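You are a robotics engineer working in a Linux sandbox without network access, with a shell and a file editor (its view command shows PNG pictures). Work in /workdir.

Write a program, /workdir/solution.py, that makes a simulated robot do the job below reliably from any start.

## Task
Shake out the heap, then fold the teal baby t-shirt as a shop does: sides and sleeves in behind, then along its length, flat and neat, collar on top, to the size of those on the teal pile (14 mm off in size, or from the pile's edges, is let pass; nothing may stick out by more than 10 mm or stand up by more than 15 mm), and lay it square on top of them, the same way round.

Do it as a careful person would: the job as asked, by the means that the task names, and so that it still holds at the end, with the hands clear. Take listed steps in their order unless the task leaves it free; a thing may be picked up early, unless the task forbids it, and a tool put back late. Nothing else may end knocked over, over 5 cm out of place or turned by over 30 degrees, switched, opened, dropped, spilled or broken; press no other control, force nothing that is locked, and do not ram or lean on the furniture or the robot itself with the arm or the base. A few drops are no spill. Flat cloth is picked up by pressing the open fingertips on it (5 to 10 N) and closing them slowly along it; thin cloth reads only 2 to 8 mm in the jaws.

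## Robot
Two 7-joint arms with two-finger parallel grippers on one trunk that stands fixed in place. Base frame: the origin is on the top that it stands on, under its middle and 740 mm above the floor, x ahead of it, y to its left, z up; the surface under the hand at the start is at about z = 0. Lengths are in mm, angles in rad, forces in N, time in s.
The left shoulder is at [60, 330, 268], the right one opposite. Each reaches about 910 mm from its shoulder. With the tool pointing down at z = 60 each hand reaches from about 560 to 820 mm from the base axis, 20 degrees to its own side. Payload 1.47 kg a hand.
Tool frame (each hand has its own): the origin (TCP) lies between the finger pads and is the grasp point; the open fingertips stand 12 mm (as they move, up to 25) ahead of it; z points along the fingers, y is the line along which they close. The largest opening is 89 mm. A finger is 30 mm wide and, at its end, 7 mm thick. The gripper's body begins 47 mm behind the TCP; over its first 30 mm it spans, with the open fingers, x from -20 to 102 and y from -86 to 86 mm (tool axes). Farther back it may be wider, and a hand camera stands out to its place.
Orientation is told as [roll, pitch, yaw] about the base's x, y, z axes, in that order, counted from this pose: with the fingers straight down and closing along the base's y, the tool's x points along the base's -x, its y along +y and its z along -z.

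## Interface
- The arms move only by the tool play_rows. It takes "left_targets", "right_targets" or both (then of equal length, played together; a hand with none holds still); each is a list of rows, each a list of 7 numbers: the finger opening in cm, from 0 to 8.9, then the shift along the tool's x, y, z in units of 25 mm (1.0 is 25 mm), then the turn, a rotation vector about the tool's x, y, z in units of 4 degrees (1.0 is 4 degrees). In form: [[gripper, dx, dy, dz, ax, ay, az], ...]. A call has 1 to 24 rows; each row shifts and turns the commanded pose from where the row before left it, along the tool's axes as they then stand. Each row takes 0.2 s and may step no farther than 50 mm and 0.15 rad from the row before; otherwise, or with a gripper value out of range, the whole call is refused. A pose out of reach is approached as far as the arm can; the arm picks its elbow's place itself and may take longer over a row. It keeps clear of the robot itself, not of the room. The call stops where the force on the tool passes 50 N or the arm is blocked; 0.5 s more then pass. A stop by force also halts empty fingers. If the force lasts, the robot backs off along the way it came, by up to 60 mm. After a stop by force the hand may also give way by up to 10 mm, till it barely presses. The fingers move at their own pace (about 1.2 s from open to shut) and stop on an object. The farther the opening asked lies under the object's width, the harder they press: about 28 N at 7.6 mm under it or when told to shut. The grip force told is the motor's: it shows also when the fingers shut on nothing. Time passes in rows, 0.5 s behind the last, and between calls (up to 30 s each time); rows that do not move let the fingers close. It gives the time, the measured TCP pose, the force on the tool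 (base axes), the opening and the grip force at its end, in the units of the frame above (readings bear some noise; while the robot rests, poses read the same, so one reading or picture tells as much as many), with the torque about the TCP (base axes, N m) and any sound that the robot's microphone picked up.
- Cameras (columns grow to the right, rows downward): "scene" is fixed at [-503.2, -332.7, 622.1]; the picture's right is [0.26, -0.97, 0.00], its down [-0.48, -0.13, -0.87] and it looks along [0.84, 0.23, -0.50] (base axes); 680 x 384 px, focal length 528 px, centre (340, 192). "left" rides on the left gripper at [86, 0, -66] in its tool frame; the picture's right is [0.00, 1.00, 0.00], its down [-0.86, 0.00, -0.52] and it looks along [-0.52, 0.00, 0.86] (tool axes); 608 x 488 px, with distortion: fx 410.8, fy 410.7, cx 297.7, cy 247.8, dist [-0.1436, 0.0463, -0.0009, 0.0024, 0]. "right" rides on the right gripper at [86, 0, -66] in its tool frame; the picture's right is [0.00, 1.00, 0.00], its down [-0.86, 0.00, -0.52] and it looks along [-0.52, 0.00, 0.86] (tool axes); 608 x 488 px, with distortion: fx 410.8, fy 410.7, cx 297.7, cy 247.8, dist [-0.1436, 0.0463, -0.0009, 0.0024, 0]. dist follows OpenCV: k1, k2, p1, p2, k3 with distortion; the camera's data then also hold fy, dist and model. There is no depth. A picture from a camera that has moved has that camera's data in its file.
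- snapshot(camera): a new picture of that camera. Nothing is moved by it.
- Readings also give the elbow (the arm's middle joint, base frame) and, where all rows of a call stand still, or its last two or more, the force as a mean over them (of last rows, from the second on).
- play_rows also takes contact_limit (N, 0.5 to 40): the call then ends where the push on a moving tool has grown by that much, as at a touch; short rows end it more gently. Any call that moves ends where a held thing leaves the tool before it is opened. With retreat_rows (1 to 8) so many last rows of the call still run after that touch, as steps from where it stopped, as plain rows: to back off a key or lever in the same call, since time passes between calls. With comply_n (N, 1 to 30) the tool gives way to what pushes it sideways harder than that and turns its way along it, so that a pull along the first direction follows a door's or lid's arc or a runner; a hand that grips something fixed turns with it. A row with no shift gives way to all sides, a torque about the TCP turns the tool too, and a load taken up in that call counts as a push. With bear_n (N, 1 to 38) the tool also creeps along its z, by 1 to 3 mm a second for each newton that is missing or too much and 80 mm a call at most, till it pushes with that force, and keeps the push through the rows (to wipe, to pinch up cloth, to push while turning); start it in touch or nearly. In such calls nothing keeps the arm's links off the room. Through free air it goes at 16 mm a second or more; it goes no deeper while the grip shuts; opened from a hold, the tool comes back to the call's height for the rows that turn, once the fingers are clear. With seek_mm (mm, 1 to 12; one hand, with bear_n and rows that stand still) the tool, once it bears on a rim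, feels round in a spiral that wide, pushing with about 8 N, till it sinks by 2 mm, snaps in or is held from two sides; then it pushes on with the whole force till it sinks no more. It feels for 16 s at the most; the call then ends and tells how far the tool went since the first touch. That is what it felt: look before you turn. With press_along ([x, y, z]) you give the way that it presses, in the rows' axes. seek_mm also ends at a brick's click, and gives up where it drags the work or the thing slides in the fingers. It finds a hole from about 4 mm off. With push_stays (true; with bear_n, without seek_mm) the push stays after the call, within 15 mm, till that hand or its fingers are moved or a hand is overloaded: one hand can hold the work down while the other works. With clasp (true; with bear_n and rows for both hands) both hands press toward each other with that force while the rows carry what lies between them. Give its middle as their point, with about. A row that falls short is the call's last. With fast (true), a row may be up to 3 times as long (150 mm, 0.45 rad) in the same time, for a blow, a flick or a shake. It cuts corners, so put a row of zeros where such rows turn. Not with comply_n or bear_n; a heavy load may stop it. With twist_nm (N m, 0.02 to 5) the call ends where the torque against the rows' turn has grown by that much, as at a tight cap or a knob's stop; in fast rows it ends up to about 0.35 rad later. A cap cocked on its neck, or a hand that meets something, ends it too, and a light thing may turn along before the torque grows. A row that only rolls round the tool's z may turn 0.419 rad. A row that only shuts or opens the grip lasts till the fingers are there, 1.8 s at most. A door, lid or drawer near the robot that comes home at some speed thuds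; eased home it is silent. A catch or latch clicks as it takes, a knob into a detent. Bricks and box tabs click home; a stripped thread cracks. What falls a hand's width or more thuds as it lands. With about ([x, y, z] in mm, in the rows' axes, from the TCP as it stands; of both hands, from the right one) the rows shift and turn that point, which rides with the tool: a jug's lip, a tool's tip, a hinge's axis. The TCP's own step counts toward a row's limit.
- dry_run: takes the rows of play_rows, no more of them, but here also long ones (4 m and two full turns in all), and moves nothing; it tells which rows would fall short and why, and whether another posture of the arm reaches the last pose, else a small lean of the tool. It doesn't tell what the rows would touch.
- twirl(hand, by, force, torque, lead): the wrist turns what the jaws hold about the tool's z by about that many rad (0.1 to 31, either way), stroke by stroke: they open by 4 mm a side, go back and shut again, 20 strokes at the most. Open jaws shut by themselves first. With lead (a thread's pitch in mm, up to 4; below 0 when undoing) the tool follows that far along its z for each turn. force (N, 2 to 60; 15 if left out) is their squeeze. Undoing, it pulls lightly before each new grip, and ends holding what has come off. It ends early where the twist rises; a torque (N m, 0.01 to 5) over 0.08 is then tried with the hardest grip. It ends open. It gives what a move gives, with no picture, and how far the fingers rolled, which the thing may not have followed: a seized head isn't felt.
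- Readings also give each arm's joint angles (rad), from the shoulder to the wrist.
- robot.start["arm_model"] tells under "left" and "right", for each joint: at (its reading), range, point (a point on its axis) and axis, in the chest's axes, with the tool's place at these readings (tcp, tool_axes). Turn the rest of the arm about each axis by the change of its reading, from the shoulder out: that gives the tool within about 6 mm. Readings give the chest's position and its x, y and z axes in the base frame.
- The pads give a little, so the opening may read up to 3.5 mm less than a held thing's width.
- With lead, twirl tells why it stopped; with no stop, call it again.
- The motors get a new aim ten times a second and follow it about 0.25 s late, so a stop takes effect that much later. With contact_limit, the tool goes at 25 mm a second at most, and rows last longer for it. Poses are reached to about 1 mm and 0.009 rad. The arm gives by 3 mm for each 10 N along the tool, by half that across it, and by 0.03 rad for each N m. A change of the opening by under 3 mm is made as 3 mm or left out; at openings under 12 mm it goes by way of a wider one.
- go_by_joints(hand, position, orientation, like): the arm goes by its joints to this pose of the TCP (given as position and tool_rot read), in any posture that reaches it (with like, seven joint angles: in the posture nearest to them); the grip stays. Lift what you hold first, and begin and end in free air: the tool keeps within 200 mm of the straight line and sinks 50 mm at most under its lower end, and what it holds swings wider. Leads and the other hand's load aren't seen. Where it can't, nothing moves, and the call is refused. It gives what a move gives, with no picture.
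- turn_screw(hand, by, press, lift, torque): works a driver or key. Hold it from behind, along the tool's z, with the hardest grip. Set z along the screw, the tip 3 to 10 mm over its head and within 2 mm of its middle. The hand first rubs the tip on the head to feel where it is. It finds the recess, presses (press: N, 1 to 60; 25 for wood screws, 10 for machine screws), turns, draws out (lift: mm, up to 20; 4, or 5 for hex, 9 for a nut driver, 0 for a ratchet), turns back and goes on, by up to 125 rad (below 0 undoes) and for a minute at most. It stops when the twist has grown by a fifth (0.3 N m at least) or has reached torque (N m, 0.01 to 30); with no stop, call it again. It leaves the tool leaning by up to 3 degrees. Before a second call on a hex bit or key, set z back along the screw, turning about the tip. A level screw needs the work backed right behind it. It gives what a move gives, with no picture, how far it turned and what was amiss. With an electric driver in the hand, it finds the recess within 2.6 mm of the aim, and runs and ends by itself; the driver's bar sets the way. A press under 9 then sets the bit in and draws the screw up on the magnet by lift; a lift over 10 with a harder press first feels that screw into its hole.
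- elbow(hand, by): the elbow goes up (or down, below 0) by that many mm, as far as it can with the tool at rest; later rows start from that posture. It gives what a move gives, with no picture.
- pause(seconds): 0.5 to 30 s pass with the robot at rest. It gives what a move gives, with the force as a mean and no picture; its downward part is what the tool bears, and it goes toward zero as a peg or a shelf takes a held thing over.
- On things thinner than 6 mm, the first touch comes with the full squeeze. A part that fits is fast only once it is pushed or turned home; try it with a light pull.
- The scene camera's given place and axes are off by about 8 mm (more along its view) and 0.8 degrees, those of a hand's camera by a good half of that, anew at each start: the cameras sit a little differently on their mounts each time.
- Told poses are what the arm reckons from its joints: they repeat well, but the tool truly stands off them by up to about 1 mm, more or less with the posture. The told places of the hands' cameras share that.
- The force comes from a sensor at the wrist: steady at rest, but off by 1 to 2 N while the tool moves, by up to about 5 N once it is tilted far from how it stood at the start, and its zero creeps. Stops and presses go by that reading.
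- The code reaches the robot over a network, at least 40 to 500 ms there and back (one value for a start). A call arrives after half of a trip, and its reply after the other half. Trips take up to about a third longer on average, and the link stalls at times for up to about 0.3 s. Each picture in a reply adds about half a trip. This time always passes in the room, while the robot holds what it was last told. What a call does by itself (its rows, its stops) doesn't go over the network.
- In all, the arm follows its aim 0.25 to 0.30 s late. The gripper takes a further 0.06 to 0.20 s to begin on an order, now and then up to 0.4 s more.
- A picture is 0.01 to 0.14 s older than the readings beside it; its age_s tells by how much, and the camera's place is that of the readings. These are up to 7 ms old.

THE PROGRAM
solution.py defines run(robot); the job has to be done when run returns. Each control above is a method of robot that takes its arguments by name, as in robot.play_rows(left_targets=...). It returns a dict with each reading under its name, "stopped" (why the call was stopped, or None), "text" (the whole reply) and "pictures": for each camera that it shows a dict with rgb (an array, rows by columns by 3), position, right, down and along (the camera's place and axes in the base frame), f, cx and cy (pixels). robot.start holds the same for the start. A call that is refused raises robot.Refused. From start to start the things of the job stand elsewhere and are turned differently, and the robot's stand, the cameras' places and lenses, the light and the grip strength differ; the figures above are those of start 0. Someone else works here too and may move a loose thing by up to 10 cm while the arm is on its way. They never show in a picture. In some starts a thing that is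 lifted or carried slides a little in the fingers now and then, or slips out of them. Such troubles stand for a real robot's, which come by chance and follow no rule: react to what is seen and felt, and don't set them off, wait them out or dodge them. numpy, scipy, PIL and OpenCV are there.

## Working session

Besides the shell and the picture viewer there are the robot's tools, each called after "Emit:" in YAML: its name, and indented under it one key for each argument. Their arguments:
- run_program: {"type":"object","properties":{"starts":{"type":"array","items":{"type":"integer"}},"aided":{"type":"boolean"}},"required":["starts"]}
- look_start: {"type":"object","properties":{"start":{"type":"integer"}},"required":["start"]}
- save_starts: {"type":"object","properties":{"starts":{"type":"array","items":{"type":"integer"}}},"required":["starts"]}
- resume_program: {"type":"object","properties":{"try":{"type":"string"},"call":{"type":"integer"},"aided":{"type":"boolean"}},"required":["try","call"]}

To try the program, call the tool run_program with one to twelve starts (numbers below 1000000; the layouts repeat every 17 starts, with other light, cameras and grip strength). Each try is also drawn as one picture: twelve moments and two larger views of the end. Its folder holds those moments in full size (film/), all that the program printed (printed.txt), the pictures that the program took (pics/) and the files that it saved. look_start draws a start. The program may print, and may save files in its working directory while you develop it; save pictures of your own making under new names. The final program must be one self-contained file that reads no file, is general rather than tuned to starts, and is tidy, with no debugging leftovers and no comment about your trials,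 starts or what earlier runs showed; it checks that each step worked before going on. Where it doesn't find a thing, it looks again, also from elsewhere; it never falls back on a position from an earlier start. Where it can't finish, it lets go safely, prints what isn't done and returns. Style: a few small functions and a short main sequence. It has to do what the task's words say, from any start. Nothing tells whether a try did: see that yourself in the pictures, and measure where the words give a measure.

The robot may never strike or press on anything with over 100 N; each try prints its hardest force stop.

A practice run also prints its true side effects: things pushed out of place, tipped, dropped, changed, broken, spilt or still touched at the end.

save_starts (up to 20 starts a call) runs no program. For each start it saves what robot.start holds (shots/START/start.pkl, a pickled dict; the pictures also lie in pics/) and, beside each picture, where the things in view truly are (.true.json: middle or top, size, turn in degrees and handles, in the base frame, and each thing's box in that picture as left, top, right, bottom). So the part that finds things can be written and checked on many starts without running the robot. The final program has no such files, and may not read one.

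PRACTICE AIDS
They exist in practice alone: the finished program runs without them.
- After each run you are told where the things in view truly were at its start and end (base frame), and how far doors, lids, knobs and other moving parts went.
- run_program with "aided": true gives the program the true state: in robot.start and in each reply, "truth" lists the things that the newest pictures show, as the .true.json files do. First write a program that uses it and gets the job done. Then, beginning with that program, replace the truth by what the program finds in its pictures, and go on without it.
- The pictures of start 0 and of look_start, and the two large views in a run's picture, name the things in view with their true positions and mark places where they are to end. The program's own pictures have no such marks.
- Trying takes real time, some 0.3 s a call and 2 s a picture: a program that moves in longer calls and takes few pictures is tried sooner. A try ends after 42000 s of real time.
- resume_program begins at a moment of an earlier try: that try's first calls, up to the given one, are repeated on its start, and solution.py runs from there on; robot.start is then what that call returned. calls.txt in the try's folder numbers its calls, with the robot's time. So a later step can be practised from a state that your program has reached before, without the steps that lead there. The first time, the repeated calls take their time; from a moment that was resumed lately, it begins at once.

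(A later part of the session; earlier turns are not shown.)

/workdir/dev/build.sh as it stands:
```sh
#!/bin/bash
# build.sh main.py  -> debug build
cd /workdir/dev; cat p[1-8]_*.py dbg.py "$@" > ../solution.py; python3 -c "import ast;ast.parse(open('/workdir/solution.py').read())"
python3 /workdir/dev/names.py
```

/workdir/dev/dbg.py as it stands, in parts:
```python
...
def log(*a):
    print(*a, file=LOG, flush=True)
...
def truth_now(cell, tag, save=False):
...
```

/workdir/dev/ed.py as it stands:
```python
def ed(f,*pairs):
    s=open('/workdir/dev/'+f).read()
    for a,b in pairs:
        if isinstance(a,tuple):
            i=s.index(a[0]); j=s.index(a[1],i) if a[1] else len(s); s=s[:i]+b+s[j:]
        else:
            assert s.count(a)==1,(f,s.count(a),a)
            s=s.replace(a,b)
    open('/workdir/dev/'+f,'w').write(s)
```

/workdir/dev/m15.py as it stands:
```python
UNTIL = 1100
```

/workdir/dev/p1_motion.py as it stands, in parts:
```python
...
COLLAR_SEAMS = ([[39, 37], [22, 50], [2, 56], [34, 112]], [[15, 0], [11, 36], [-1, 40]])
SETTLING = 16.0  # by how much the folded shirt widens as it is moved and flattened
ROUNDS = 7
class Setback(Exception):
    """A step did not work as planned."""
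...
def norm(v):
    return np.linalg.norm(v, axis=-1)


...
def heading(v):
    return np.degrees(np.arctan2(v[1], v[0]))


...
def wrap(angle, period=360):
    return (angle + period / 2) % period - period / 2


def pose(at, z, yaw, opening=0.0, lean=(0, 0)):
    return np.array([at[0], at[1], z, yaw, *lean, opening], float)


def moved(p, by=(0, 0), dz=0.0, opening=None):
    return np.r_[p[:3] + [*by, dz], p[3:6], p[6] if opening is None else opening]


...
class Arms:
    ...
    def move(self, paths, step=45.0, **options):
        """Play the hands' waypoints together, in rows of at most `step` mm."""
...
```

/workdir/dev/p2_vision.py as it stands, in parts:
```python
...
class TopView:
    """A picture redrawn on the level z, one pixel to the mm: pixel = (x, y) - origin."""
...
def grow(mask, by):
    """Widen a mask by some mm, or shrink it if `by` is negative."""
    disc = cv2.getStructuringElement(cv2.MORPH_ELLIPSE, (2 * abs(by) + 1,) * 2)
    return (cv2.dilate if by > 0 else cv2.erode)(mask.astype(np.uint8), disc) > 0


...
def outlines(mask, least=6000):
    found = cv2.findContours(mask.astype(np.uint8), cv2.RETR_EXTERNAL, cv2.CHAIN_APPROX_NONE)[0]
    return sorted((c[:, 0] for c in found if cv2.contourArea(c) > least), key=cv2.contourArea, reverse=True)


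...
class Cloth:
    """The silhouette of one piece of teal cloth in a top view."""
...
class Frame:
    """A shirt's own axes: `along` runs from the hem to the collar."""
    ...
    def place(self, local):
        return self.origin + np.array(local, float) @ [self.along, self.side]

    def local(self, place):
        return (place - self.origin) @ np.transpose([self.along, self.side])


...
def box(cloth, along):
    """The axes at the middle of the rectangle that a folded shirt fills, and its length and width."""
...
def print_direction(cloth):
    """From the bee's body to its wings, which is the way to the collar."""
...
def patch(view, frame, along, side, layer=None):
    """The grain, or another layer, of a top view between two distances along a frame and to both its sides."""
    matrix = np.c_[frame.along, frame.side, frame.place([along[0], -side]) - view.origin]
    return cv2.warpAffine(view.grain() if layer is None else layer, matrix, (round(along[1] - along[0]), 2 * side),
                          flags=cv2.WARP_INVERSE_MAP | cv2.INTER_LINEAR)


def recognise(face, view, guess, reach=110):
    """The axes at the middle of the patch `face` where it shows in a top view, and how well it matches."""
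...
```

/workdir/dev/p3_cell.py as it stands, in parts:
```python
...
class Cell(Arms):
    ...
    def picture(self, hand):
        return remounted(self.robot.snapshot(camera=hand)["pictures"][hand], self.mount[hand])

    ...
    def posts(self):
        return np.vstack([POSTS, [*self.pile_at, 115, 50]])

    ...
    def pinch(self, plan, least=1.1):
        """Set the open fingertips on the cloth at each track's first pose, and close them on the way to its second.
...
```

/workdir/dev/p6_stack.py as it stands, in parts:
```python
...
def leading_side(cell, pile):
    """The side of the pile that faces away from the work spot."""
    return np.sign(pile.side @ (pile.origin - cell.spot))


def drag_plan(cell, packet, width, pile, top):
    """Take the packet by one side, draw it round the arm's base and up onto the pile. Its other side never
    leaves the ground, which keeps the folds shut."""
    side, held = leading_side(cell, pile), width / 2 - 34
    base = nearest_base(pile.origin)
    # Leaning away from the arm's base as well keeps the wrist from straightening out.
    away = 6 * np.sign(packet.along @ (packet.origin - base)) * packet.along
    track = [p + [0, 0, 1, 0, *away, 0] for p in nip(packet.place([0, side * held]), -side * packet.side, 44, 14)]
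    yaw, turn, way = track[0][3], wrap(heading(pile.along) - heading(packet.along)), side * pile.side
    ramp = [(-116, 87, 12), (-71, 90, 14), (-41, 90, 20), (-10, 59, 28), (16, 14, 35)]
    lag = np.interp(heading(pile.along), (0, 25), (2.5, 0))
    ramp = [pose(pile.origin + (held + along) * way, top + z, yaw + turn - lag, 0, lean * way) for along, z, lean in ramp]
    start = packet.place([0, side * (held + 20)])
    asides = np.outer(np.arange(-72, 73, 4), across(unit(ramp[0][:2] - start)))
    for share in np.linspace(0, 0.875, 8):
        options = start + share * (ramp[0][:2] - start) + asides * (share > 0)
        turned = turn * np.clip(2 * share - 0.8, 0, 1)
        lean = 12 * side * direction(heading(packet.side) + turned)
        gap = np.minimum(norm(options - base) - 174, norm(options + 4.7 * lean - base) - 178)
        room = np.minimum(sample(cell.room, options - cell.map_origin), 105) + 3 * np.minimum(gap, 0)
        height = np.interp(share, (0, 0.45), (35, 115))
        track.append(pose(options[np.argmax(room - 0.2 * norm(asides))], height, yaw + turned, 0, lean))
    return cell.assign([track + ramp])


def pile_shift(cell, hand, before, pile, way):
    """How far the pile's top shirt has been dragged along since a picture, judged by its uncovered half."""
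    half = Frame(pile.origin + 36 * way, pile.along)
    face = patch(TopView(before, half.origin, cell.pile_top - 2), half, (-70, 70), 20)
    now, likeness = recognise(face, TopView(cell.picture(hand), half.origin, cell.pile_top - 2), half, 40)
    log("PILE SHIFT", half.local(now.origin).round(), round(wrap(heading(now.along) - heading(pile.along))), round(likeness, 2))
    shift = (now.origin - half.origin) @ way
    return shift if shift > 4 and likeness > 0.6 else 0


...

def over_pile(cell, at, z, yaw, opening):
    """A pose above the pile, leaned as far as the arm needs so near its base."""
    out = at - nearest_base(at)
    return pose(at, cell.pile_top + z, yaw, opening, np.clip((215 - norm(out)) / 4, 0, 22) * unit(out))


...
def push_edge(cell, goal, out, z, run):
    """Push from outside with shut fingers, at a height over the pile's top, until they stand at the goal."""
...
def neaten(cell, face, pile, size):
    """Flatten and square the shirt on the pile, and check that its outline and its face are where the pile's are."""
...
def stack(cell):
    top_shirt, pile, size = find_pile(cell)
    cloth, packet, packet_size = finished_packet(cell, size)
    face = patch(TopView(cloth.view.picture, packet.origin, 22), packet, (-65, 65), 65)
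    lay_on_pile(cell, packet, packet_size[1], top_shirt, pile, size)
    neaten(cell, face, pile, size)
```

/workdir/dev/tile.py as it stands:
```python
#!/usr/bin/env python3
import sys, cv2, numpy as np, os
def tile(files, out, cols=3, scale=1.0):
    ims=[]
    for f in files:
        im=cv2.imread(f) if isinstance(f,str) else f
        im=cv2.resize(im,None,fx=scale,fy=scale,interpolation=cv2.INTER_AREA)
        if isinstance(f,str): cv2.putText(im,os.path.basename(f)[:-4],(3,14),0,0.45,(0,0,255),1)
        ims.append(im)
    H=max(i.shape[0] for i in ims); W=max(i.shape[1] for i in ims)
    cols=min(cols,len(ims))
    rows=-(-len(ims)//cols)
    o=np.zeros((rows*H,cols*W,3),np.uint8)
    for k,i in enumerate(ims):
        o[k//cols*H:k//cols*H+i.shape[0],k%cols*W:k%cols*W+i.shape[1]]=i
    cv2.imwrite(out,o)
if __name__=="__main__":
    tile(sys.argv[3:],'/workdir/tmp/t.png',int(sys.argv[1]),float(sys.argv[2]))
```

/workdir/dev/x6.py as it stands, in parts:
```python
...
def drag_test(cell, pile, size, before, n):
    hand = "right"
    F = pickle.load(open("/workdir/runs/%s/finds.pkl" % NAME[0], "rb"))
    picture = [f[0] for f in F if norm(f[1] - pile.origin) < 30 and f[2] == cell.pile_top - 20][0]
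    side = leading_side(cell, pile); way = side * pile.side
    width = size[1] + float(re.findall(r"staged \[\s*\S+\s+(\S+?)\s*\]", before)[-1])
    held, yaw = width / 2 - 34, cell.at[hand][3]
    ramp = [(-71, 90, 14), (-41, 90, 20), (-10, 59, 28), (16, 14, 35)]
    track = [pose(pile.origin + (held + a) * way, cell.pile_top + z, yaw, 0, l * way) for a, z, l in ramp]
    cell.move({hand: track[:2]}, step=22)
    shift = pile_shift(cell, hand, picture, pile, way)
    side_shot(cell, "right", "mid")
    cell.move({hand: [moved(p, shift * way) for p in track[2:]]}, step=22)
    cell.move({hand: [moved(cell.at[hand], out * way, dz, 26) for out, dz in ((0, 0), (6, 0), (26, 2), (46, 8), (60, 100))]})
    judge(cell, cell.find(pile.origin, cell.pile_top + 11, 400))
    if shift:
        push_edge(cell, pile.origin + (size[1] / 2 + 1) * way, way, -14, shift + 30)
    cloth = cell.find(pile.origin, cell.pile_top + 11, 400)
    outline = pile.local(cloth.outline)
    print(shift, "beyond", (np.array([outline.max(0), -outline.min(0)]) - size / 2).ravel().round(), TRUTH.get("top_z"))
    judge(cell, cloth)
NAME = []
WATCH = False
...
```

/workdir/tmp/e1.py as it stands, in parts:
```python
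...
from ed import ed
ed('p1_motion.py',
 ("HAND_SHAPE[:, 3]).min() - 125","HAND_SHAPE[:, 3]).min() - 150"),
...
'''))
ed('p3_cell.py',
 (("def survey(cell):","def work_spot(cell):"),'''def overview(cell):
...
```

```bash
cd /workdir; PYTHONPATH=/workdir/dev python3 - <<'EOF'
from ed import ed
ed('p1_motion.py',("SETTLING = 16.0","SETTLING = 13.5"))
ed('p3_cell.py',("[*self.pile_at, 115, 50]","[*self.pile_at, 115, 32]"))
ed('p6_stack.py',
("""    lag = np.interp(heading(pile.along), (0, 25), (2.5, 0))
    ramp = [pose(pile.origin + (held + along) * way, top + z, yaw + turn - lag, 0, lean * way) for along, z, lean in ramp]
""","""    overturn = np.interp(heading(pile.along), (0, 25), (-0.5, 3))
    ramp = [pose(pile.place([-2, side * (held + by)]), top + z, yaw + turn + overturn, 0, lean * way) for by, z, lean in ramp]
"""),
(("def pile_shift","def over_pile"),'''def dragged_pile(cell, hand, before, pile, side):
    """The axes of the pile's top shirt, which may have been dragged along since a picture. Its uncovered half tells."""
    half = Frame(pile.place([0, 36 * side]), pile.along)
    face = patch(TopView(before, half.origin, cell.pile_top - 2), half, (-70, 70), 20)
    half, likeness = recognise(face, TopView(cell.picture(hand), half.origin, cell.pile_top - 2), half, 40)
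    now = Frame(half.place([0, -36 * side]), half.along)
    log("PILE SHIFT", pile.local(now.origin).round(), round(wrap(heading(now.along) - heading(pile.along))), round(likeness, 2))
    return now if likeness > 0.6 and side * pile.local(now.origin)[1] > 5 else pile


def lay_on_pile(cell, packet, width, before, pile, size):
    """Draw the packet onto the pile's top shirt, and push that back if it has come along. Gives its axes then."""
    plan = drag_plan(cell, packet, width, pile, cell.pile_top)
    if not plan:
        raise Setback("the pile is out of reach")
    (hand, track), = plan.items()
    side = leading_side(cell, pile)
    cell.pinch(plan, 5.5)
    truth_now(cell, "drag0")
    cell.carry(plan, last=-4, step=25)
    truth_now(cell, "drag1")
    cell.carry(plan, first=-4, last=-2, step=22)
    now, way = dragged_pile(cell, hand, before, pile, side), side * pile.side
    track[:, :2] = now.place(pile.local(track[:, :2]))
    track[:, 3] += wrap(heading(now.along) - heading(pile.along))
    cell.carry(plan, first=-2, step=22)
    truth_now(cell, "drag2")
    cell.move({hand: [moved(track[-1], out * way, dz, 26) for out, dz in ((0, 0), (6, 0), (26, 2), (46, 8), (60, 100))]})
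    shift = (now.origin - pile.origin) @ way
    if shift:
        push_edge(cell, now.origin + (size[1] / 2 - shift) * way, way, -14, shift + 30)
    return Frame(now.origin - shift * way, now.along)


'''),
("    lay_on_pile(cell, packet, packet_size[1], top_shirt, pile, size)","    pile = lay_on_pile(cell, packet, packet_size[1], top_shirt.view.picture, pile, size)"))
s=open('dev/x6.py').read()
i=s.index('    ramp = [(-71'); j=s.index('NAME = []')
s=s[:i]+'''    ramp = [(-116, 87, 12), (-71, 90, 14), (-41, 90, 20), (-10, 59, 28), (16, 14, 35)]
    track = np.array([pose(pile.origin + (held + a) * way, cell.pile_top + z, yaw, 0, l * way) for a, z, l in ramp])
    global drag_plan
    drag_plan = lambda *a: {hand: track}
    cell.pinch = lambda *a: None
    carry = cell.carry
    cell.carry = lambda plan, **k: None if k.get("last") == -4 else carry(plan, **k)
    pic = [f for f in F if f[2] == 12][-1]
    view = TopView(pic[0], pic[1], 12, (280, 280))
    cloth = min([Cloth(view, k) for k in outlines(grow(grow(view.teal, 2), -2))], key=lambda k: norm(k.centre - pic[1]))
    packet = box(cloth, print_direction(cloth))[0]
    face = patch(TopView(pic[0], packet.origin, 22), packet, (-65, 65), 65)
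    pile = lay_on_pile(cell, None, 0, picture, pile, size)
    try: neaten(cell, face, pile, size)
    except Setback as e: print(e)
'''+s[j:]
open('dev/x6.py','w').write(s)
EOF
dev/build.sh x6.py
```

```text
(no output)
```

Emit:
resume_program:
  try: "042_start343"
  call: 177
  aided: true

```text
start 343: the program ran to its end; ended at 640 s after 159 calls; force stops 0; side effects: none; picture: runs/052_start343/film.png
truly, at the start (base frame, mm): teal baby t-shirt middle [133.0, -106.0, 32.0], its own corners (two of the hem, then the upper outer ends) [[86.0, -142.0, 2.0], [119.0, -129.0, 2.0], [216.0, -157.0, 5.0], [98.0, -33.0, 6.0]], the middle of its top edge [217.0, -61.0, 8.0], 23% lying open; purple washcloth middle [469.0, -359.0, 28.0], its own corners [[479.0, -351.0, 11.0], [563.0, -323.0, 19.0], [568.0, -302.0, 27.0], [359.0, -298.0, 27.0]], 25% lying open; small wicker basket middle [463.0, -350.0, 35.0], turned -90.0 degrees; folded baby t-shirt middle [178.0, -530.0, 30.0], turned -107.0 degrees; folded baby t-shirt middle [186.0, -537.0, 10.0], turned -109.0 degrees; box leaflet middle [537.0, 180.0, 133.0], turned -90.0 degrees; filler leaflet middle [537.0, -670.0, 133.0], turned -90.0 degrees
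truly, at the end (base frame, mm): teal baby t-shirt middle [175.0, -517.0, 51.0], its own corners (two of the hem, then the upper outer ends) [[264.0, -520.0, 49.0], [240.0, -569.0, 53.0], [152.0, -576.0, 48.0], [183.0, -511.0, 51.0]], the middle of its top edge [248.0, -549.0, 47.0], 27% lying open; folded baby t-shirt middle [176.0, -523.0, 30.0], turned -109.0 degrees; folded baby t-shirt middle [188.0, -528.0, 10.0], turned -110.0 degrees
042_start343 variant 5
the shirt does not lie square on the pile
```

```bash
cd /workdir; grep -E "^(PILE|ON PILE|TUCK|RELIEF|JUDGE|   piles|T   piles)" runs/052_start343/log.txt | cut -c1-200;  grep -A12 "^T drag2" runs/052_start343/log.txt | cut -c1-170; python3 dev/tile.py 4 0.75 runs/052_start343/o*judge.png runs/052_start343/o0[1-2]_h.png
```

```text
T   piles []
T   piles []
   piles [([167, -554, 30], -20), ([186, -537, 10], -19)]
PILE SHIFT [ -2. -27.] -4 0.77
T   piles [([166, -554, 30], -20), ([186, -537, 10], -19)]
   piles [([188, -528, 10], -20)]
   piles [([175, -522, 30], -19), ([188, -528, 10], -20)]
RELIEF [20. 27. 32. 34.] [-58.   1.] true 32.0
   piles [([188, -528, 10], -20)]
   piles [([175, -522, 30], -19), ([188, -528, 10], -20)]
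RELIEF [20. 26. 30. 33.] [-37.  62.] true 32.0
   piles [([188, -528, 10], -20)]
   piles [([175, -522, 30], -19), ([188, -528, 10], -20)]
RELIEF [20. 26. 28. 32.] [-42. -45.] true 30.0
   piles [([188, -528, 10], -20)]
   piles [([175, -522, 30], -19), ([188, -528, 10], -20)]
RELIEF [20. 26. 28. 30.] [ 1. 20.] true 27.0
   piles [([188, -528, 10], -20)]
   piles [([176, -522, 30], -19), ([188, -528, 10], -20)]
RELIEF [20. 24. 27. 30.] [-64.  59.] true 28.0
ON PILE [-5.  5.] 5 0.85 beyond [ -2.  19.   5. -14.]
JUDGE corners [[-74, -70], [80, -68], [75, 90], [-87, 69]] own [[79, 45], [76, -26], [-6, -63], [2, 12]] neck [73.  2.] top 28.0 pile [176, -522, 30] -19
TUCK [48. 82.]
   piles [([188, -528, 10], -20)]
   piles [([176, -522, 30], -19), ([188, -528, 10], -20)]
RELIEF [21. 26. 28. 34.] [45. 70.] true 31.0
   piles [([188, -528, 10], -20)]
   piles [([176, -522, 30], -19), ([188, -528, 10], -20)]
RELIEF [20. 24. 27. 30.] [-53.  61.] true 28.0
ON PILE [-4.  6.] 4 0.85 beyond [ -2.  18.   2. -14.]
JUDGE corners [[-75, -68], [81, -65], [75, 78], [-84, 73]] own [[81, 38], [76, -25], [-5, -61], [3, 13]] neck [75.  1.] top 28.0 pile [176, -522, 30] -19
TUCK [40. 82.]
RELIEF [21. 26. 28. 34.] [40. 67.] true 33.0
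RELIEF [18. 24. 27. 28.] [-50.  61.] true 28.0
ON PILE [-3.  6.] 3 0.86 beyond [ -1.  16.   0. -14.]
JUDGE corners [[-75, -67], [81, -65], [74, 79], [-83, 74]] own [[82, 36], [76, -25], [-4, -61], [3, 13]] neck [76. -0.] top 28.0 pile [176, -522, 30] -19
TUCK [38. 82.]
RELIEF [20. 26. 28. 32.] [10. 70.] true 29.0
   piles [([176, -523, 30], -19)]
   piles [([176, -523, 30], -19), ([188, -528, 10], -20)]
RELIEF [18. 24. 27. 28.] [-58.  57.] true 27.0
ON PILE [-2.  6.] 1 0.84 beyond [ -1.  12.  -3. -14.]
JUDGE corners [[-76, -64], [81, -63], [75, 80], [-80, 77]] own [[82, 31], [75, -23], [-5, -58], [3, 14]] neck [77. -1.] top 27.0 pile [176, -523, 30] -19
T drag2 [[256, -542, 52], [228, -606, 51], [142, -608, 52], [175, -542, 51]] [234, -582, 49] 0.27 top 75.0
T   piles [([166, -554, 30], -20), ([186, -537, 10], -19)]
  mv t=390.0 real=122 r cmd[128, -667, 152, 157, -10, -33, 26] got[124, -680, 174] yaw158 w26.1 F[1, 0, 0] 
  assign least -4 {'right': [134.0, -662.0, 93.0, -17.0]}
  mv t=391.4 real=123 l cmd[260, 460, 328, 180, 0, 0, 88] got[260, 460, 340] yaw-180 w88.4 F[0, 0, 0] r cmd[128, -667, 245, 157, -10, -33, 26] got[125, -680, 267] yaw158 
  mv swing right [134, -662, 245, -17, 0, 0, 0] dt3.7 J[-1.3, -0.5, -0.0, 2.4, -0.0, 1.2, 2.1] 
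  mv t=396.2 real=125 l cmd[260, 460, 328, 180, 0, 0, 89] got[260, 460, 340] yaw180 w88.4 F[0, 0, 0] r cmd[134, -662, 133, -17, 0, 0, 0] got[134, -662, 158] yaw-17 w0.0 F
  SLOW 0.2] right_wrist_torque: [0.02, 0.0, -0.01] right_gripper_width: 0.0 right_finger_force: 16.9 right_joint angles: [-1.276, -0.428, -0.028, 2.702, -0.014, 0.866, 2.
  mv t=404.3 real=138 r cmd[143, -633, 123, -17, 0, 0, 0] got[143, -632, 147] yaw-17 w0.0 F[0, 0, 0] 
  mv t=405.7 real=140 l cmd[260, 460, 328, 180, 0, 0, 89] got[260, 460, 340] yaw180 w88.4 F[0, 0, 0] r cmd[143, -633, 245, -17, 0, 0, 0] got[143, -632, 270] yaw-17 w0.0 F
  mv swing right [153, -484, 246, 180, -24, 0, 89] dt4.9 J[-1.5, -1.3, -0.1, 2.8, 0.3, 1.6, -1.6] 
  mv t=412.0 real=144 l cmd[260, 460, 328, 180, 0, 0, 89] got[260, 460, 340] yaw180 w88.4 F[0, 0, 0] r cmd[153, -484, 246, 180, -24, 0, 89] got[148, -484, 258] yaw180 w80
   truth [[265, -506, 52], [239, -571, 50], [150, -579, 50], [184, -508, 52]] [245, -546, 48] 0.28 top 72.0 corners [[87, -567, 49], [230, -611, 44], [276, -461, 45], [11
```

View /workdir/tmp/t.png

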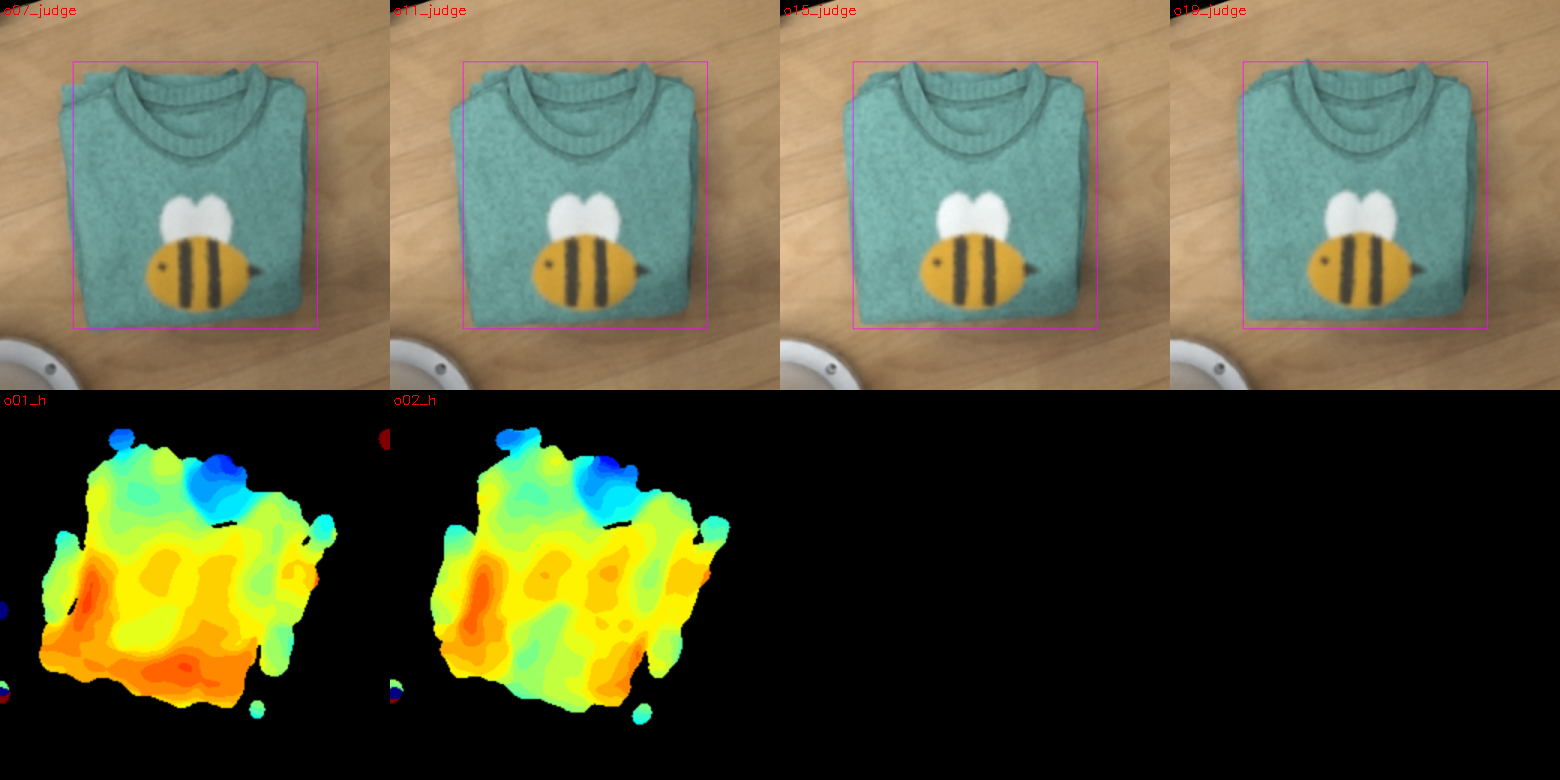

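```bash
cd /workdir; PYTHONPATH=/workdir/dev python3 - <<'EOF'
from ed import ed
ed('p6_stack.py',("(size[1] / 2 - shift) * way, way, -14, shift + 30)","(size[1] / 2 + 8 - shift) * way, way, -12, shift + 25)"))
EOF
sed 's/UNTIL = 1100/UNTIL = 1500/' dev/m15.py > dev/m16.py; dev/build.sh m16.py; timeout 500 python3 dev/mock.py 0 037_start323:0~80 2>&1 | tail -5; grep -E "^(WAY|FLAT|UNDO|SWEEP|DONE|TUCK|PILE|ON PILE|ROUND|staged)" tmp/mock/log.txt | cut -c1-150 | head -20
```

```text
The shirt lies folded on the pile.
real 30
WAY one tip
WAY two tips
WAY collar
WAY hem
FLAT
staged [-2. -4.] bee 147.0
PILE SHIFT [ -8. -12.] 3 0.7
ON PILE [ 5. -5.] -1 0.9 beyond [ 4.  3. -6.  7.]
DONE
```

Emit:
run_program:
  starts: [357,358,360,361,362,363,364,365,367,369,370,373]
  aided: true

```text
start 357: the program ran to its end; ended at 847 s after 421 calls; force stops 0; side effects: none; picture: runs/053_start357/film.png
truly, at the start (base frame, mm): teal baby t-shirt middle [133.0, -106.0, 32.0], its own corners (two of the hem, then the upper outer ends) [[86.0, -141.0, 2.0], [119.0, -129.0, 2.0], [216.0, -157.0, 5.0], [98.0, -33.0, 6.0]], the middle of its top edge [217.0, -61.0, 8.0], 23% lying open; folded baby t-shirt middle [245.0, -573.0, 30.0], turned -99.0 degrees; filler leaflet middle [537.0, -670.0, 133.0], turned -90.0 degrees; box leaflet middle [537.0, 180.0, 133.0], turned -90.0 degrees; folded baby t-shirt middle [253.0, -578.0, 10.0], turned -101.0 degrees; purple washcloth middle [469.0, -359.0, 28.0], its own corners [[479.0, -351.0, 11.0], [563.0, -323.0, 19.0], [568.0, -302.0, 27.0], [359.0, -298.0, 27.0]], 25% lying open; small wicker basket middle [463.0, -350.0, 35.0], turned -90.0 degrees
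truly, at the end (base frame, mm): teal baby t-shirt middle [244.0, -568.0, 52.0], its own corners (two of the hem, then the upper outer ends) [[339.0, -549.0, 47.0], [316.0, -631.0, 42.0], [242.0, -602.0, 48.0], [240.0, -536.0, 52.0]], the middle of its top edge [315.0, -592.0, 54.0], 27% lying open; folded baby t-shirt middle [246.0, -573.0, 30.0], turned -99.0 degrees; folded baby t-shirt middle [253.0, -578.0, 10.0], turned -101.0 degrees; purple washcloth middle [469.0, -359.0, 28.0], its own corners [[479.0, -351.0, 11.0], [563.0, -323.0, 19.0], [568.0, -302.0, 27.0], [359.0, -298.0, 27.0]], 25% lying open; small wicker basket middle [463.0, -350.0, 35.0], turned -90.0 degrees; filler leaflet middle [537.0, -670.0, 133.0], turned -90.0 degrees
The shirt lies folded on the pile.
real 3074

start 358: the program ran to its end; ended at 411 s after 201 calls; force stops 0; side effects: none; picture: runs/053_start358/film.png
truly, at the start (base frame, mm): teal baby t-shirt middle [133.0, -106.0, 32.0], its own corners (two of the hem, then the upper outer ends) [[86.0, -141.0, 2.0], [119.0, -129.0, 2.0], [216.0, -157.0, 5.0], [98.0, -33.0, 6.0]], the middle of its top edge [217.0, -61.0, 8.0], 23% lying open; box leaflet middle [537.0, 180.0, 133.0], turned -90.0 degrees; folded baby t-shirt middle [184.0, -528.0, 30.0], turned -63.0 degrees; purple washcloth middle [469.0, -359.0, 28.0], its own corners [[479.0, -351.0, 11.0], [563.0, -323.0, 19.0], [568.0, -302.0, 27.0], [359.0, -298.0, 27.0]], 25% lying open; small wicker basket middle [463.0, -350.0, 35.0], turned -90.0 degrees; folded baby t-shirt middle [189.0, -517.0, 10.0], turned -66.0 degrees; filler leaflet middle [537.0, -670.0, 133.0], turned -90.0 degrees
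truly, at the end (base frame, mm): teal baby t-shirt middle [174.0, -532.0, 51.0], its own corners (two of the hem, then the upper outer ends) [[245.0, -464.0, 57.0], [262.0, -531.0, 56.0], [176.0, -496.0, 50.0], [200.0, -550.0, 52.0]], the middle of its top edge [239.0, -498.0, 48.0], 29% lying open; folded baby t-shirt middle [184.0, -528.0, 30.0], turned -63.0 degrees; folded baby t-shirt middle [189.0, -517.0, 10.0], turned -66.0 degrees; purple washcloth middle [469.0, -359.0, 28.0], its own corners [[479.0, -351.0, 11.0], [563.0, -323.0, 19.0], [568.0, -302.0, 27.0], [359.0, -298.0, 27.0]], 25% lying open; small wicker basket middle [463.0, -350.0, 35.0], turned -90.0 degrees; filler leaflet middle [537.0, -670.0, 133.0], turned -90.0 degrees
The shirt lies folded on the pile.
real 2170

start 360: the program ran to its end; ended at 1152 s after 557 calls; force stops 0; side effects: none; picture: runs/053_start360/film.png
truly, at the start (base frame, mm): teal baby t-shirt middle [133.0, -106.0, 32.0], its own corners (two of the hem, then the upper outer ends) [[86.0, -141.0, 2.0], [119.0, -129.0, 2.0], [216.0, -157.0, 5.0], [98.0, -33.0, 6.0]], the middle of its top edge [217.0, -61.0, 8.0], 23% lying open; box leaflet middle [537.0, 180.0, 133.0], turned -90.0 degrees; folded baby t-shirt middle [178.0, -530.0, 30.0], turned -107.0 degrees; purple washcloth middle [469.0, -359.0, 28.0], its own corners [[479.0, -351.0, 11.0], [563.0, -323.0, 19.0], [568.0, -302.0, 27.0], [359.0, -298.0, 27.0]], 25% lying open; small wicker basket middle [463.0, -350.0, 35.0], turned -90.0 degrees; folded baby t-shirt middle [186.0, -537.0, 10.0], turned -109.0 degrees; filler leaflet middle [537.0, -670.0, 133.0], turned -90.0 degrees
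truly, at the end (base frame, mm): teal baby t-shirt middle [172.0, -522.0, 51.0], its own corners (two of the hem, then the upper outer ends) [[269.0, -514.0, 55.0], [236.0, -590.0, 54.0], [173.0, -582.0, 49.0], [174.0, -466.0, 52.0]], the middle of its top edge [251.0, -536.0, 48.0], 30% lying open; folded baby t-shirt middle [178.0, -530.0, 30.0], turned -107.0 degrees; folded baby t-shirt middle [186.0, -537.0, 10.0], turned -109.0 degrees; purple washcloth middle [469.0, -359.0, 28.0], its own corners [[479.0, -351.0, 11.0], [563.0, -323.0, 19.0], [568.0, -302.0, 27.0], [359.0, -298.0, 27.0]], 25% lying open; small wicker basket middle [463.0, -350.0, 35.0], turned -90.0 degrees; filler leaflet middle [537.0, -670.0, 133.0], turned -90.0 degrees
This attempt is given up: the collar does not lie flat and level with the hem.
The shirt lies folded on the pile.
real 4297

start 361: the program ran to its end; ended at 484 s after 240 calls; force stops 0; side effects: none; picture: runs/053_start361/film.png
truly, at the start (base frame, mm): teal baby t-shirt middle [133.0, -106.0, 32.0], its own corners (two of the hem, then the upper outer ends) [[86.0, -142.0, 2.0], [119.0, -129.0, 2.0], [216.0, -157.0, 5.0], [98.0, -33.0, 6.0]], the middle of its top edge [217.0, -61.0, 8.0], 23% lying open; filler leaflet middle [537.0, -670.0, 133.0], turned -90.0 degrees; box leaflet middle [537.0, 180.0, 133.0], turned -90.0 degrees; purple washcloth middle [469.0, -359.0, 28.0], its own corners [[479.0, -351.0, 11.0], [563.0, -323.0, 19.0], [568.0, -302.0, 27.0], [359.0, -298.0, 27.0]], 25% lying open; small wicker basket middle [463.0, -350.0, 35.0], turned -90.0 degrees; folded baby t-shirt middle [218.0, -594.0, 30.0], turned -111.0 degrees; folded baby t-shirt middle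 [226.0, -598.0, 10.0], turned -113.0 degrees
truly, at the end (base frame, mm): teal baby t-shirt middle [208.0, -592.0, 51.0], its own corners (two of the hem, then the upper outer ends) [[299.0, -590.0, 52.0], [274.0, -666.0, 57.0], [241.0, -575.0, 48.0], [200.0, -633.0, 53.0]], the middle of its top edge [275.0, -623.0, 53.0], 29% lying open; folded baby t-shirt middle [218.0, -594.0, 30.0], turned -111.0 degrees; folded baby t-shirt middle [226.0, -598.0, 10.0], turned -113.0 degrees; purple washcloth middle [469.0, -359.0, 28.0], its own corners [[479.0, -351.0, 11.0], [563.0, -323.0, 19.0], [568.0, -302.0, 27.0], [359.0, -299.0, 27.0]], 25% lying open; small wicker basket middle [463.0, -350.0, 35.0], turned -90.0 degrees; filler leaflet middle [537.0, -670.0, 133.0], turned -90.0 degrees
The shirt lies folded on the pile.
real 2276

start 362: the program ran to its end; ended at 502 s after 237 calls; force stops 0; side effects: none; picture: runs/053_start362/film.png
truly, at the start (base frame, mm): teal baby t-shirt middle [133.0, -106.0, 32.0], its own corners (two of the hem, then the upper outer ends) [[86.0, -142.0, 2.0], [119.0, -129.0, 2.0], [216.0, -157.0, 5.0], [98.0, -33.0, 6.0]], the middle of its top edge [217.0, -61.0, 8.0], 23% lying open; box leaflet middle [537.0, 180.0, 133.0], turned -90.0 degrees; filler leaflet middle [537.0, -670.0, 133.0], turned -90.0 degrees; folded baby t-shirt middle [179.0, -545.0, 30.0], turned -118.0 degrees; purple washcloth middle [469.0, -359.0, 28.0], its own corners [[479.0, -351.0, 11.0], [563.0, -323.0, 19.0], [568.0, -302.0, 27.0], [359.0, -298.0, 27.0]], 25% lying open; folded baby t-shirt middle [187.0, -547.0, 10.0], turned -120.0 degrees; small wicker basket middle [463.0, -350.0, 35.0], turned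 -90.0 degrees
truly, at the end (base frame, mm): teal baby t-shirt middle [171.0, -538.0, 51.0], its own corners (two of the hem, then the upper outer ends) [[267.0, -550.0, 54.0], [229.0, -617.0, 56.0], [122.0, -581.0, 48.0], [168.0, -551.0, 56.0]], the middle of its top edge [228.0, -582.0, 53.0], 30% lying open; folded baby t-shirt middle [179.0, -545.0, 30.0], turned -118.0 degrees; folded baby t-shirt middle [187.0, -547.0, 10.0], turned -120.0 degrees; purple washcloth middle [469.0, -359.0, 28.0], its own corners [[479.0, -351.0, 11.0], [563.0, -323.0, 19.0], [568.0, -302.0, 27.0], [359.0, -298.0, 27.0]], 25% lying open; small wicker basket middle [463.0, -350.0, 35.0], turned -90.0 degrees; filler leaflet middle [537.0, -670.0, 133.0], turned -90.0 degrees
The shirt lies folded on the pile.
real 2392

start 363: the program ran to its end; ended at 488 s after 216 calls; force stops 0; side effects: none; picture: runs/053_start363/film.png
truly, at the start (base frame, mm): teal baby t-shirt middle [133.0, -106.0, 32.0], its own corners (two of the hem, then the upper outer ends) [[86.0, -142.0, 2.0], [119.0, -129.0, 2.0], [216.0, -157.0, 5.0], [98.0, -33.0, 6.0]], the middle of its top edge [217.0, -61.0, 8.0], 23% lying open; box leaflet middle [537.0, 180.0, 133.0], turned -90.0 degrees; purple washcloth middle [469.0, -359.0, 28.0], its own corners [[479.0, -351.0, 11.0], [563.0, -323.0, 19.0], [568.0, -302.0, 27.0], [359.0, -298.0, 27.0]], 25% lying open; small wicker basket middle [463.0, -350.0, 35.0], turned -90.0 degrees; folded baby t-shirt middle [202.0, -480.0, 30.0], turned -96.0 degrees; filler leaflet middle [537.0, -670.0, 133.0], turned -90.0 degrees; folded baby t-shirt middle [210.0, -483.0, 10.0], turned -99.0 degrees
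truly, at the end (base frame, mm): teal baby t-shirt middle [190.0, -485.0, 51.0], its own corners (two of the hem, then the upper outer ends) [[283.0, -464.0, 55.0], [271.0, -527.0, 54.0], [206.0, -449.0, 51.0], [195.0, -522.0, 55.0]], the middle of its top edge [269.0, -489.0, 47.0], 28% lying open; folded baby t-shirt middle [202.0, -480.0, 30.0], turned -96.0 degrees; folded baby t-shirt middle [210.0, -483.0, 10.0], turned -99.0 degrees; purple washcloth middle [469.0, -359.0, 28.0], its own corners [[479.0, -351.0, 11.0], [563.0, -323.0, 19.0], [568.0, -302.0, 27.0], [359.0, -298.0, 27.0]], 25% lying open; small wicker basket middle [463.0, -350.0, 35.0], turned -90.0 degrees; filler leaflet middle [537.0, -670.0, 133.0], turned -90.0 degrees
The shirt lies folded on the pile.
real 2224

start 364: the program ran to its end; ended at 498 s after 242 calls; force stops 0; side effects: none; picture: runs/053_start364/film.png
truly, at the start (base frame, mm): teal baby t-shirt middle [133.0, -106.0, 32.0], its own corners (two of the hem, then the upper outer ends) [[86.0, -141.0, 2.0], [119.0, -129.0, 2.0], [216.0, -157.0, 5.0], [98.0, -33.0, 6.0]], the middle of its top edge [217.0, -61.0, 8.0], 23% lying open; filler leaflet middle [537.0, -670.0, 133.0], turned -90.0 degrees; folded baby t-shirt middle [167.0, -495.0, 30.0], turned -109.0 degrees; box leaflet middle [537.0, 180.0, 133.0], turned -90.0 degrees; purple washcloth middle [469.0, -359.0, 28.0], its own corners [[479.0, -351.0, 11.0], [563.0, -323.0, 19.0], [568.0, -302.0, 27.0], [359.0, -298.0, 27.0]], 25% lying open; folded baby t-shirt middle [175.0, -500.0, 10.0], turned -112.0 degrees; small wicker basket middle [463.0, -350.0, 35.0], turned -90.0 degrees
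truly, at the end (base frame, mm): teal baby t-shirt middle [164.0, -491.0, 50.0], its own corners (two of the hem, then the upper outer ends) [[272.0, -483.0, 50.0], [232.0, -560.0, 49.0], [185.0, -462.0, 48.0], [163.0, -518.0, 52.0]], the middle of its top edge [229.0, -521.0, 53.0], 29% lying open; folded baby t-shirt middle [167.0, -495.0, 30.0], turned -109.0 degrees; folded baby t-shirt middle [175.0, -500.0, 10.0], turned -112.0 degrees; purple washcloth middle [469.0, -359.0, 28.0], its own corners [[479.0, -351.0, 11.0], [563.0, -323.0, 19.0], [568.0, -302.0, 27.0], [359.0, -299.0, 27.0]], 25% lying open; small wicker basket middle [463.0, -350.0, 35.0], turned -90.0 degrees; filler leaflet middle [537.0, -670.0, 133.0], turned -90.0 degrees
The shirt lies folded on the pile.
real 2298

start 365: the program ran to its end; ended at 1397 s after 564 calls; force stops 0; side effects: none; picture: runs/053_start365/film.png
truly, at the start (base frame, mm): teal baby t-shirt middle [133.0, -106.0, 32.0], its own corners (two of the hem, then the upper outer ends) [[86.0, -141.0, 2.0], [119.0, -129.0, 2.0], [216.0, -157.0, 5.0], [98.0, -33.0, 6.0]], the middle of its top edge [217.0, -61.0, 8.0], 23% lying open; folded baby t-shirt middle [191.0, -510.0, 30.0], turned -64.0 degrees; purple washcloth middle [469.0, -359.0, 28.0], its own corners [[479.0, -351.0, 11.0], [563.0, -323.0, 19.0], [568.0, -302.0, 27.0], [359.0, -298.0, 27.0]], 25% lying open; folded baby t-shirt middle [197.0, -498.0, 10.0], turned -67.0 degrees; small wicker basket middle [463.0, -350.0, 35.0], turned -90.0 degrees; filler leaflet middle [537.0, -670.0, 133.0], turned -90.0 degrees; box leaflet middle [537.0, 180.0, 133.0], turned -90.0 degrees
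truly, at the end (base frame, mm): teal baby t-shirt middle [272.0, 7.0, 5.0], its own corners (two of the hem, then the upper outer ends) [[103.0, -124.0, 2.0], [98.0, 119.0, 13.0], [320.0, 144.0, 1.0], [344.0, -175.0, 1.0]], the middle of its top edge [427.0, 14.0, 2.0], 92% lying open; folded baby t-shirt middle [191.0, -510.0, 30.0], turned -64.0 degrees; folded baby t-shirt middle [197.0, -498.0, 10.0], turned -67.0 degrees; purple washcloth middle [469.0, -359.0, 28.0], its own corners [[479.0, -351.0, 11.0], [563.0, -323.0, 19.0], [568.0, -302.0, 27.0], [359.0, -299.0, 27.0]], 25% lying open; small wicker basket middle [464.0, -351.0, 35.0], turned -90.0 degrees; filler leaflet middle [537.0, -670.0, 133.0], turned -90.0 degrees
This attempt is given up: the left hand fell short by 43 mm.
This attempt is given up: the collar does not lie flat and level with the hem.
real 5165

start 367: the program ran to its end; ended at 1569 s after 752 calls; force stops 0; side effects: none; picture: runs/053_start367/film.png
truly, at the start (base frame, mm): teal baby t-shirt middle [133.0, -106.0, 32.0], its own corners (two of the hem, then the upper outer ends) [[86.0, -141.0, 2.0], [119.0, -129.0, 2.0], [216.0, -157.0, 5.0], [98.0, -33.0, 6.0]], the middle of its top edge [217.0, -61.0, 8.0], 23% lying open; box leaflet middle [537.0, 180.0, 133.0], turned -90.0 degrees; folded baby t-shirt middle [183.0, -533.0, 30.0], turned -94.0 degrees; filler leaflet middle [537.0, -670.0, 133.0], turned -90.0 degrees; folded baby t-shirt middle [191.0, -534.0, 10.0], turned -97.0 degrees; purple washcloth middle [469.0, -359.0, 28.0], its own corners [[479.0, -351.0, 11.0], [563.0, -323.0, 19.0], [568.0, -302.0, 27.0], [359.0, -298.0, 27.0]], 25% lying open; small wicker basket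 middle [463.0, -350.0, 35.0], turned -90.0 degrees
truly, at the end (base frame, mm): teal baby t-shirt middle [170.0, -526.0, 50.0], its own corners (two of the hem, then the upper outer ends) [[266.0, -500.0, 58.0], [241.0, -588.0, 51.0], [187.0, -590.0, 50.0], [160.0, -477.0, 49.0]], the middle of its top edge [247.0, -523.0, 47.0], 30% lying open; folded baby t-shirt middle [180.0, -533.0, 30.0], turned -94.0 degrees; folded baby t-shirt middle [191.0, -530.0, 10.0], turned -97.0 degrees; purple washcloth middle [469.0, -359.0, 28.0], its own corners [[479.0, -351.0, 11.0], [563.0, -323.0, 19.0], [568.0, -302.0, 27.0], [359.0, -298.0, 27.0]], 25% lying open; small wicker basket middle [463.0, -350.0, 35.0], turned -90.0 degrees; filler leaflet middle [537.0, -670.0, 133.0], turned -90.0 degrees
This attempt is given up: the shirt does not lie square on the pile.
The shirt lies folded on the pile.
real 5618

start 369: the program ran to its end; ended at 517 s after 220 calls; force stops 0; side effects: none; picture: runs/053_start369/film.png
truly, at the start (base frame, mm): teal baby t-shirt middle [133.0, -106.0, 32.0], its own corners (two of the hem, then the upper outer ends) [[86.0, -141.0, 2.0], [119.0, -129.0, 2.0], [216.0, -157.0, 5.0], [98.0, -33.0, 6.0]], the middle of its top edge [217.0, -61.0, 8.0], 23% lying open; filler leaflet middle [537.0, -670.0, 133.0], turned -90.0 degrees; purple washcloth middle [469.0, -359.0, 28.0], its own corners [[479.0, -351.0, 11.0], [563.0, -323.0, 19.0], [568.0, -302.0, 27.0], [359.0, -298.0, 27.0]], 25% lying open; small wicker basket middle [463.0, -350.0, 35.0], turned -90.0 degrees; folded baby t-shirt middle [193.0, -559.0, 30.0], turned -98.0 degrees; folded baby t-shirt middle [202.0, -564.0, 10.0],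 turned -101.0 degrees; box leaflet middle [537.0, 180.0, 133.0], turned -90.0 degrees
truly, at the end (base frame, mm): teal baby t-shirt middle [187.0, -559.0, 51.0], its own corners (two of the hem, then the upper outer ends) [[277.0, -541.0, 55.0], [264.0, -610.0, 49.0], [212.0, -528.0, 50.0], [197.0, -593.0, 53.0]], the middle of its top edge [258.0, -577.0, 52.0], 29% lying open; folded baby t-shirt middle [193.0, -559.0, 30.0], turned -98.0 degrees; folded baby t-shirt middle [202.0, -564.0, 10.0], turned -101.0 degrees; purple washcloth middle [469.0, -359.0, 28.0], its own corners [[479.0, -351.0, 11.0], [563.0, -323.0, 19.0], [568.0, -302.0, 27.0], [359.0, -298.0, 27.0]], 25% lying open; small wicker basket middle [463.0, -350.0, 35.0], turned -90.0 degrees; filler leaflet middle [537.0, -670.0, 133.0], turned -90.0 degrees
The shirt lies folded on the pile.
real 2413

start 370: the program ran to its end; ended at 508 s after 246 calls; force stops 0; side effects: none; picture: runs/053_start370/film.png
truly, at the start (base frame, mm): teal baby t-shirt middle [133.0, -106.0, 32.0], its own corners (two of the hem, then the upper outer ends) [[86.0, -141.0, 2.0], [119.0, -129.0, 2.0], [216.0, -157.0, 5.0], [98.0, -33.0, 6.0]], the middle of its top edge [217.0, -61.0, 8.0], 23% lying open; filler leaflet middle [537.0, -670.0, 133.0], turned -90.0 degrees; purple washcloth middle [469.0, -359.0, 28.0], its own corners [[479.0, -351.0, 11.0], [563.0, -323.0, 19.0], [568.0, -302.0, 27.0], [359.0, -298.0, 27.0]], 25% lying open; small wicker basket middle [463.0, -350.0, 35.0], turned -90.0 degrees; folded baby t-shirt middle [126.0, -529.0, 30.0], turned -120.0 degrees; folded baby t-shirt middle [134.0, -530.0, 10.0], turned -122.0 degrees; box leaflet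 middle [537.0, 180.0, 133.0], turned -90.0 degrees
truly, at the end (base frame, mm): teal baby t-shirt middle [120.0, -525.0, 51.0], its own corners (two of the hem, then the upper outer ends) [[213.0, -537.0, 53.0], [181.0, -598.0, 52.0], [79.0, -566.0, 49.0], [112.0, -540.0, 60.0]], the middle of its top edge [174.0, -573.0, 52.0], 29% lying open; folded baby t-shirt middle [126.0, -529.0, 30.0], turned -120.0 degrees; folded baby t-shirt middle [134.0, -530.0, 10.0], turned -122.0 degrees; purple washcloth middle [469.0, -359.0, 28.0], its own corners [[479.0, -351.0, 11.0], [563.0, -323.0, 19.0], [568.0, -302.0, 27.0], [359.0, -298.0, 27.0]], 25% lying open; small wicker basket middle [463.0, -350.0, 35.0], turned -90.0 degrees; filler leaflet middle [537.0, -670.0, 133.0], turned -90.0 degrees
The shirt lies folded on the pile.
real 2447

start 373: the program ran to its end; ended at 884 s after 402 calls; force stops 0; side effects: none; picture: runs/053_start373/film.png
truly, at the start (base frame, mm): teal baby t-shirt middle [133.0, -106.0, 32.0], its own corners (two of the hem, then the upper outer ends) [[86.0, -142.0, 2.0], [119.0, -129.0, 2.0], [216.0, -157.0, 5.0], [98.0, -33.0, 6.0]], the middle of its top edge [217.0, -61.0, 8.0], 23% lying open; box leaflet middle [537.0, 180.0, 133.0], turned -90.0 degrees; filler leaflet middle [537.0, -670.0, 133.0], turned -90.0 degrees; purple washcloth middle [469.0, -359.0, 28.0], its own corners [[479.0, -351.0, 11.0], [563.0, -323.0, 19.0], [568.0, -302.0, 27.0], [359.0, -298.0, 27.0]], 25% lying open; small wicker basket middle [463.0, -350.0, 35.0], turned -90.0 degrees; folded baby t-shirt middle [233.0, -581.0, 30.0], turned -53.0 degrees; folded baby t-shirt middle [235.0, -574.0, 10.0], turned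 -56.0 degrees
truly, at the end (base frame, mm): teal baby t-shirt middle [220.0, -586.0, 51.0], its own corners (two of the hem, then the upper outer ends) [[267.0, -500.0, 62.0], [317.0, -571.0, 55.0], [260.0, -627.0, 49.0], [185.0, -566.0, 52.0]], the middle of its top edge [282.0, -548.0, 47.0], 30% lying open; folded baby t-shirt middle [233.0, -586.0, 30.0], turned -56.0 degrees; folded baby t-shirt middle [235.0, -575.0, 10.0], turned -56.0 degrees; purple washcloth middle [469.0, -359.0, 28.0], its own corners [[479.0, -351.0, 11.0], [563.0, -323.0, 19.0], [568.0, -302.0, 27.0], [359.0, -298.0, 27.0]], 25% lying open; small wicker basket middle [463.0, -350.0, 35.0], turned -90.0 degrees; filler leaflet middle [537.0, -670.0, 133.0], turned -90.0 degrees
This attempt is given up: the left hand fell short by 49 mm.
The shirt lies folded on the pile.
real 3524
```

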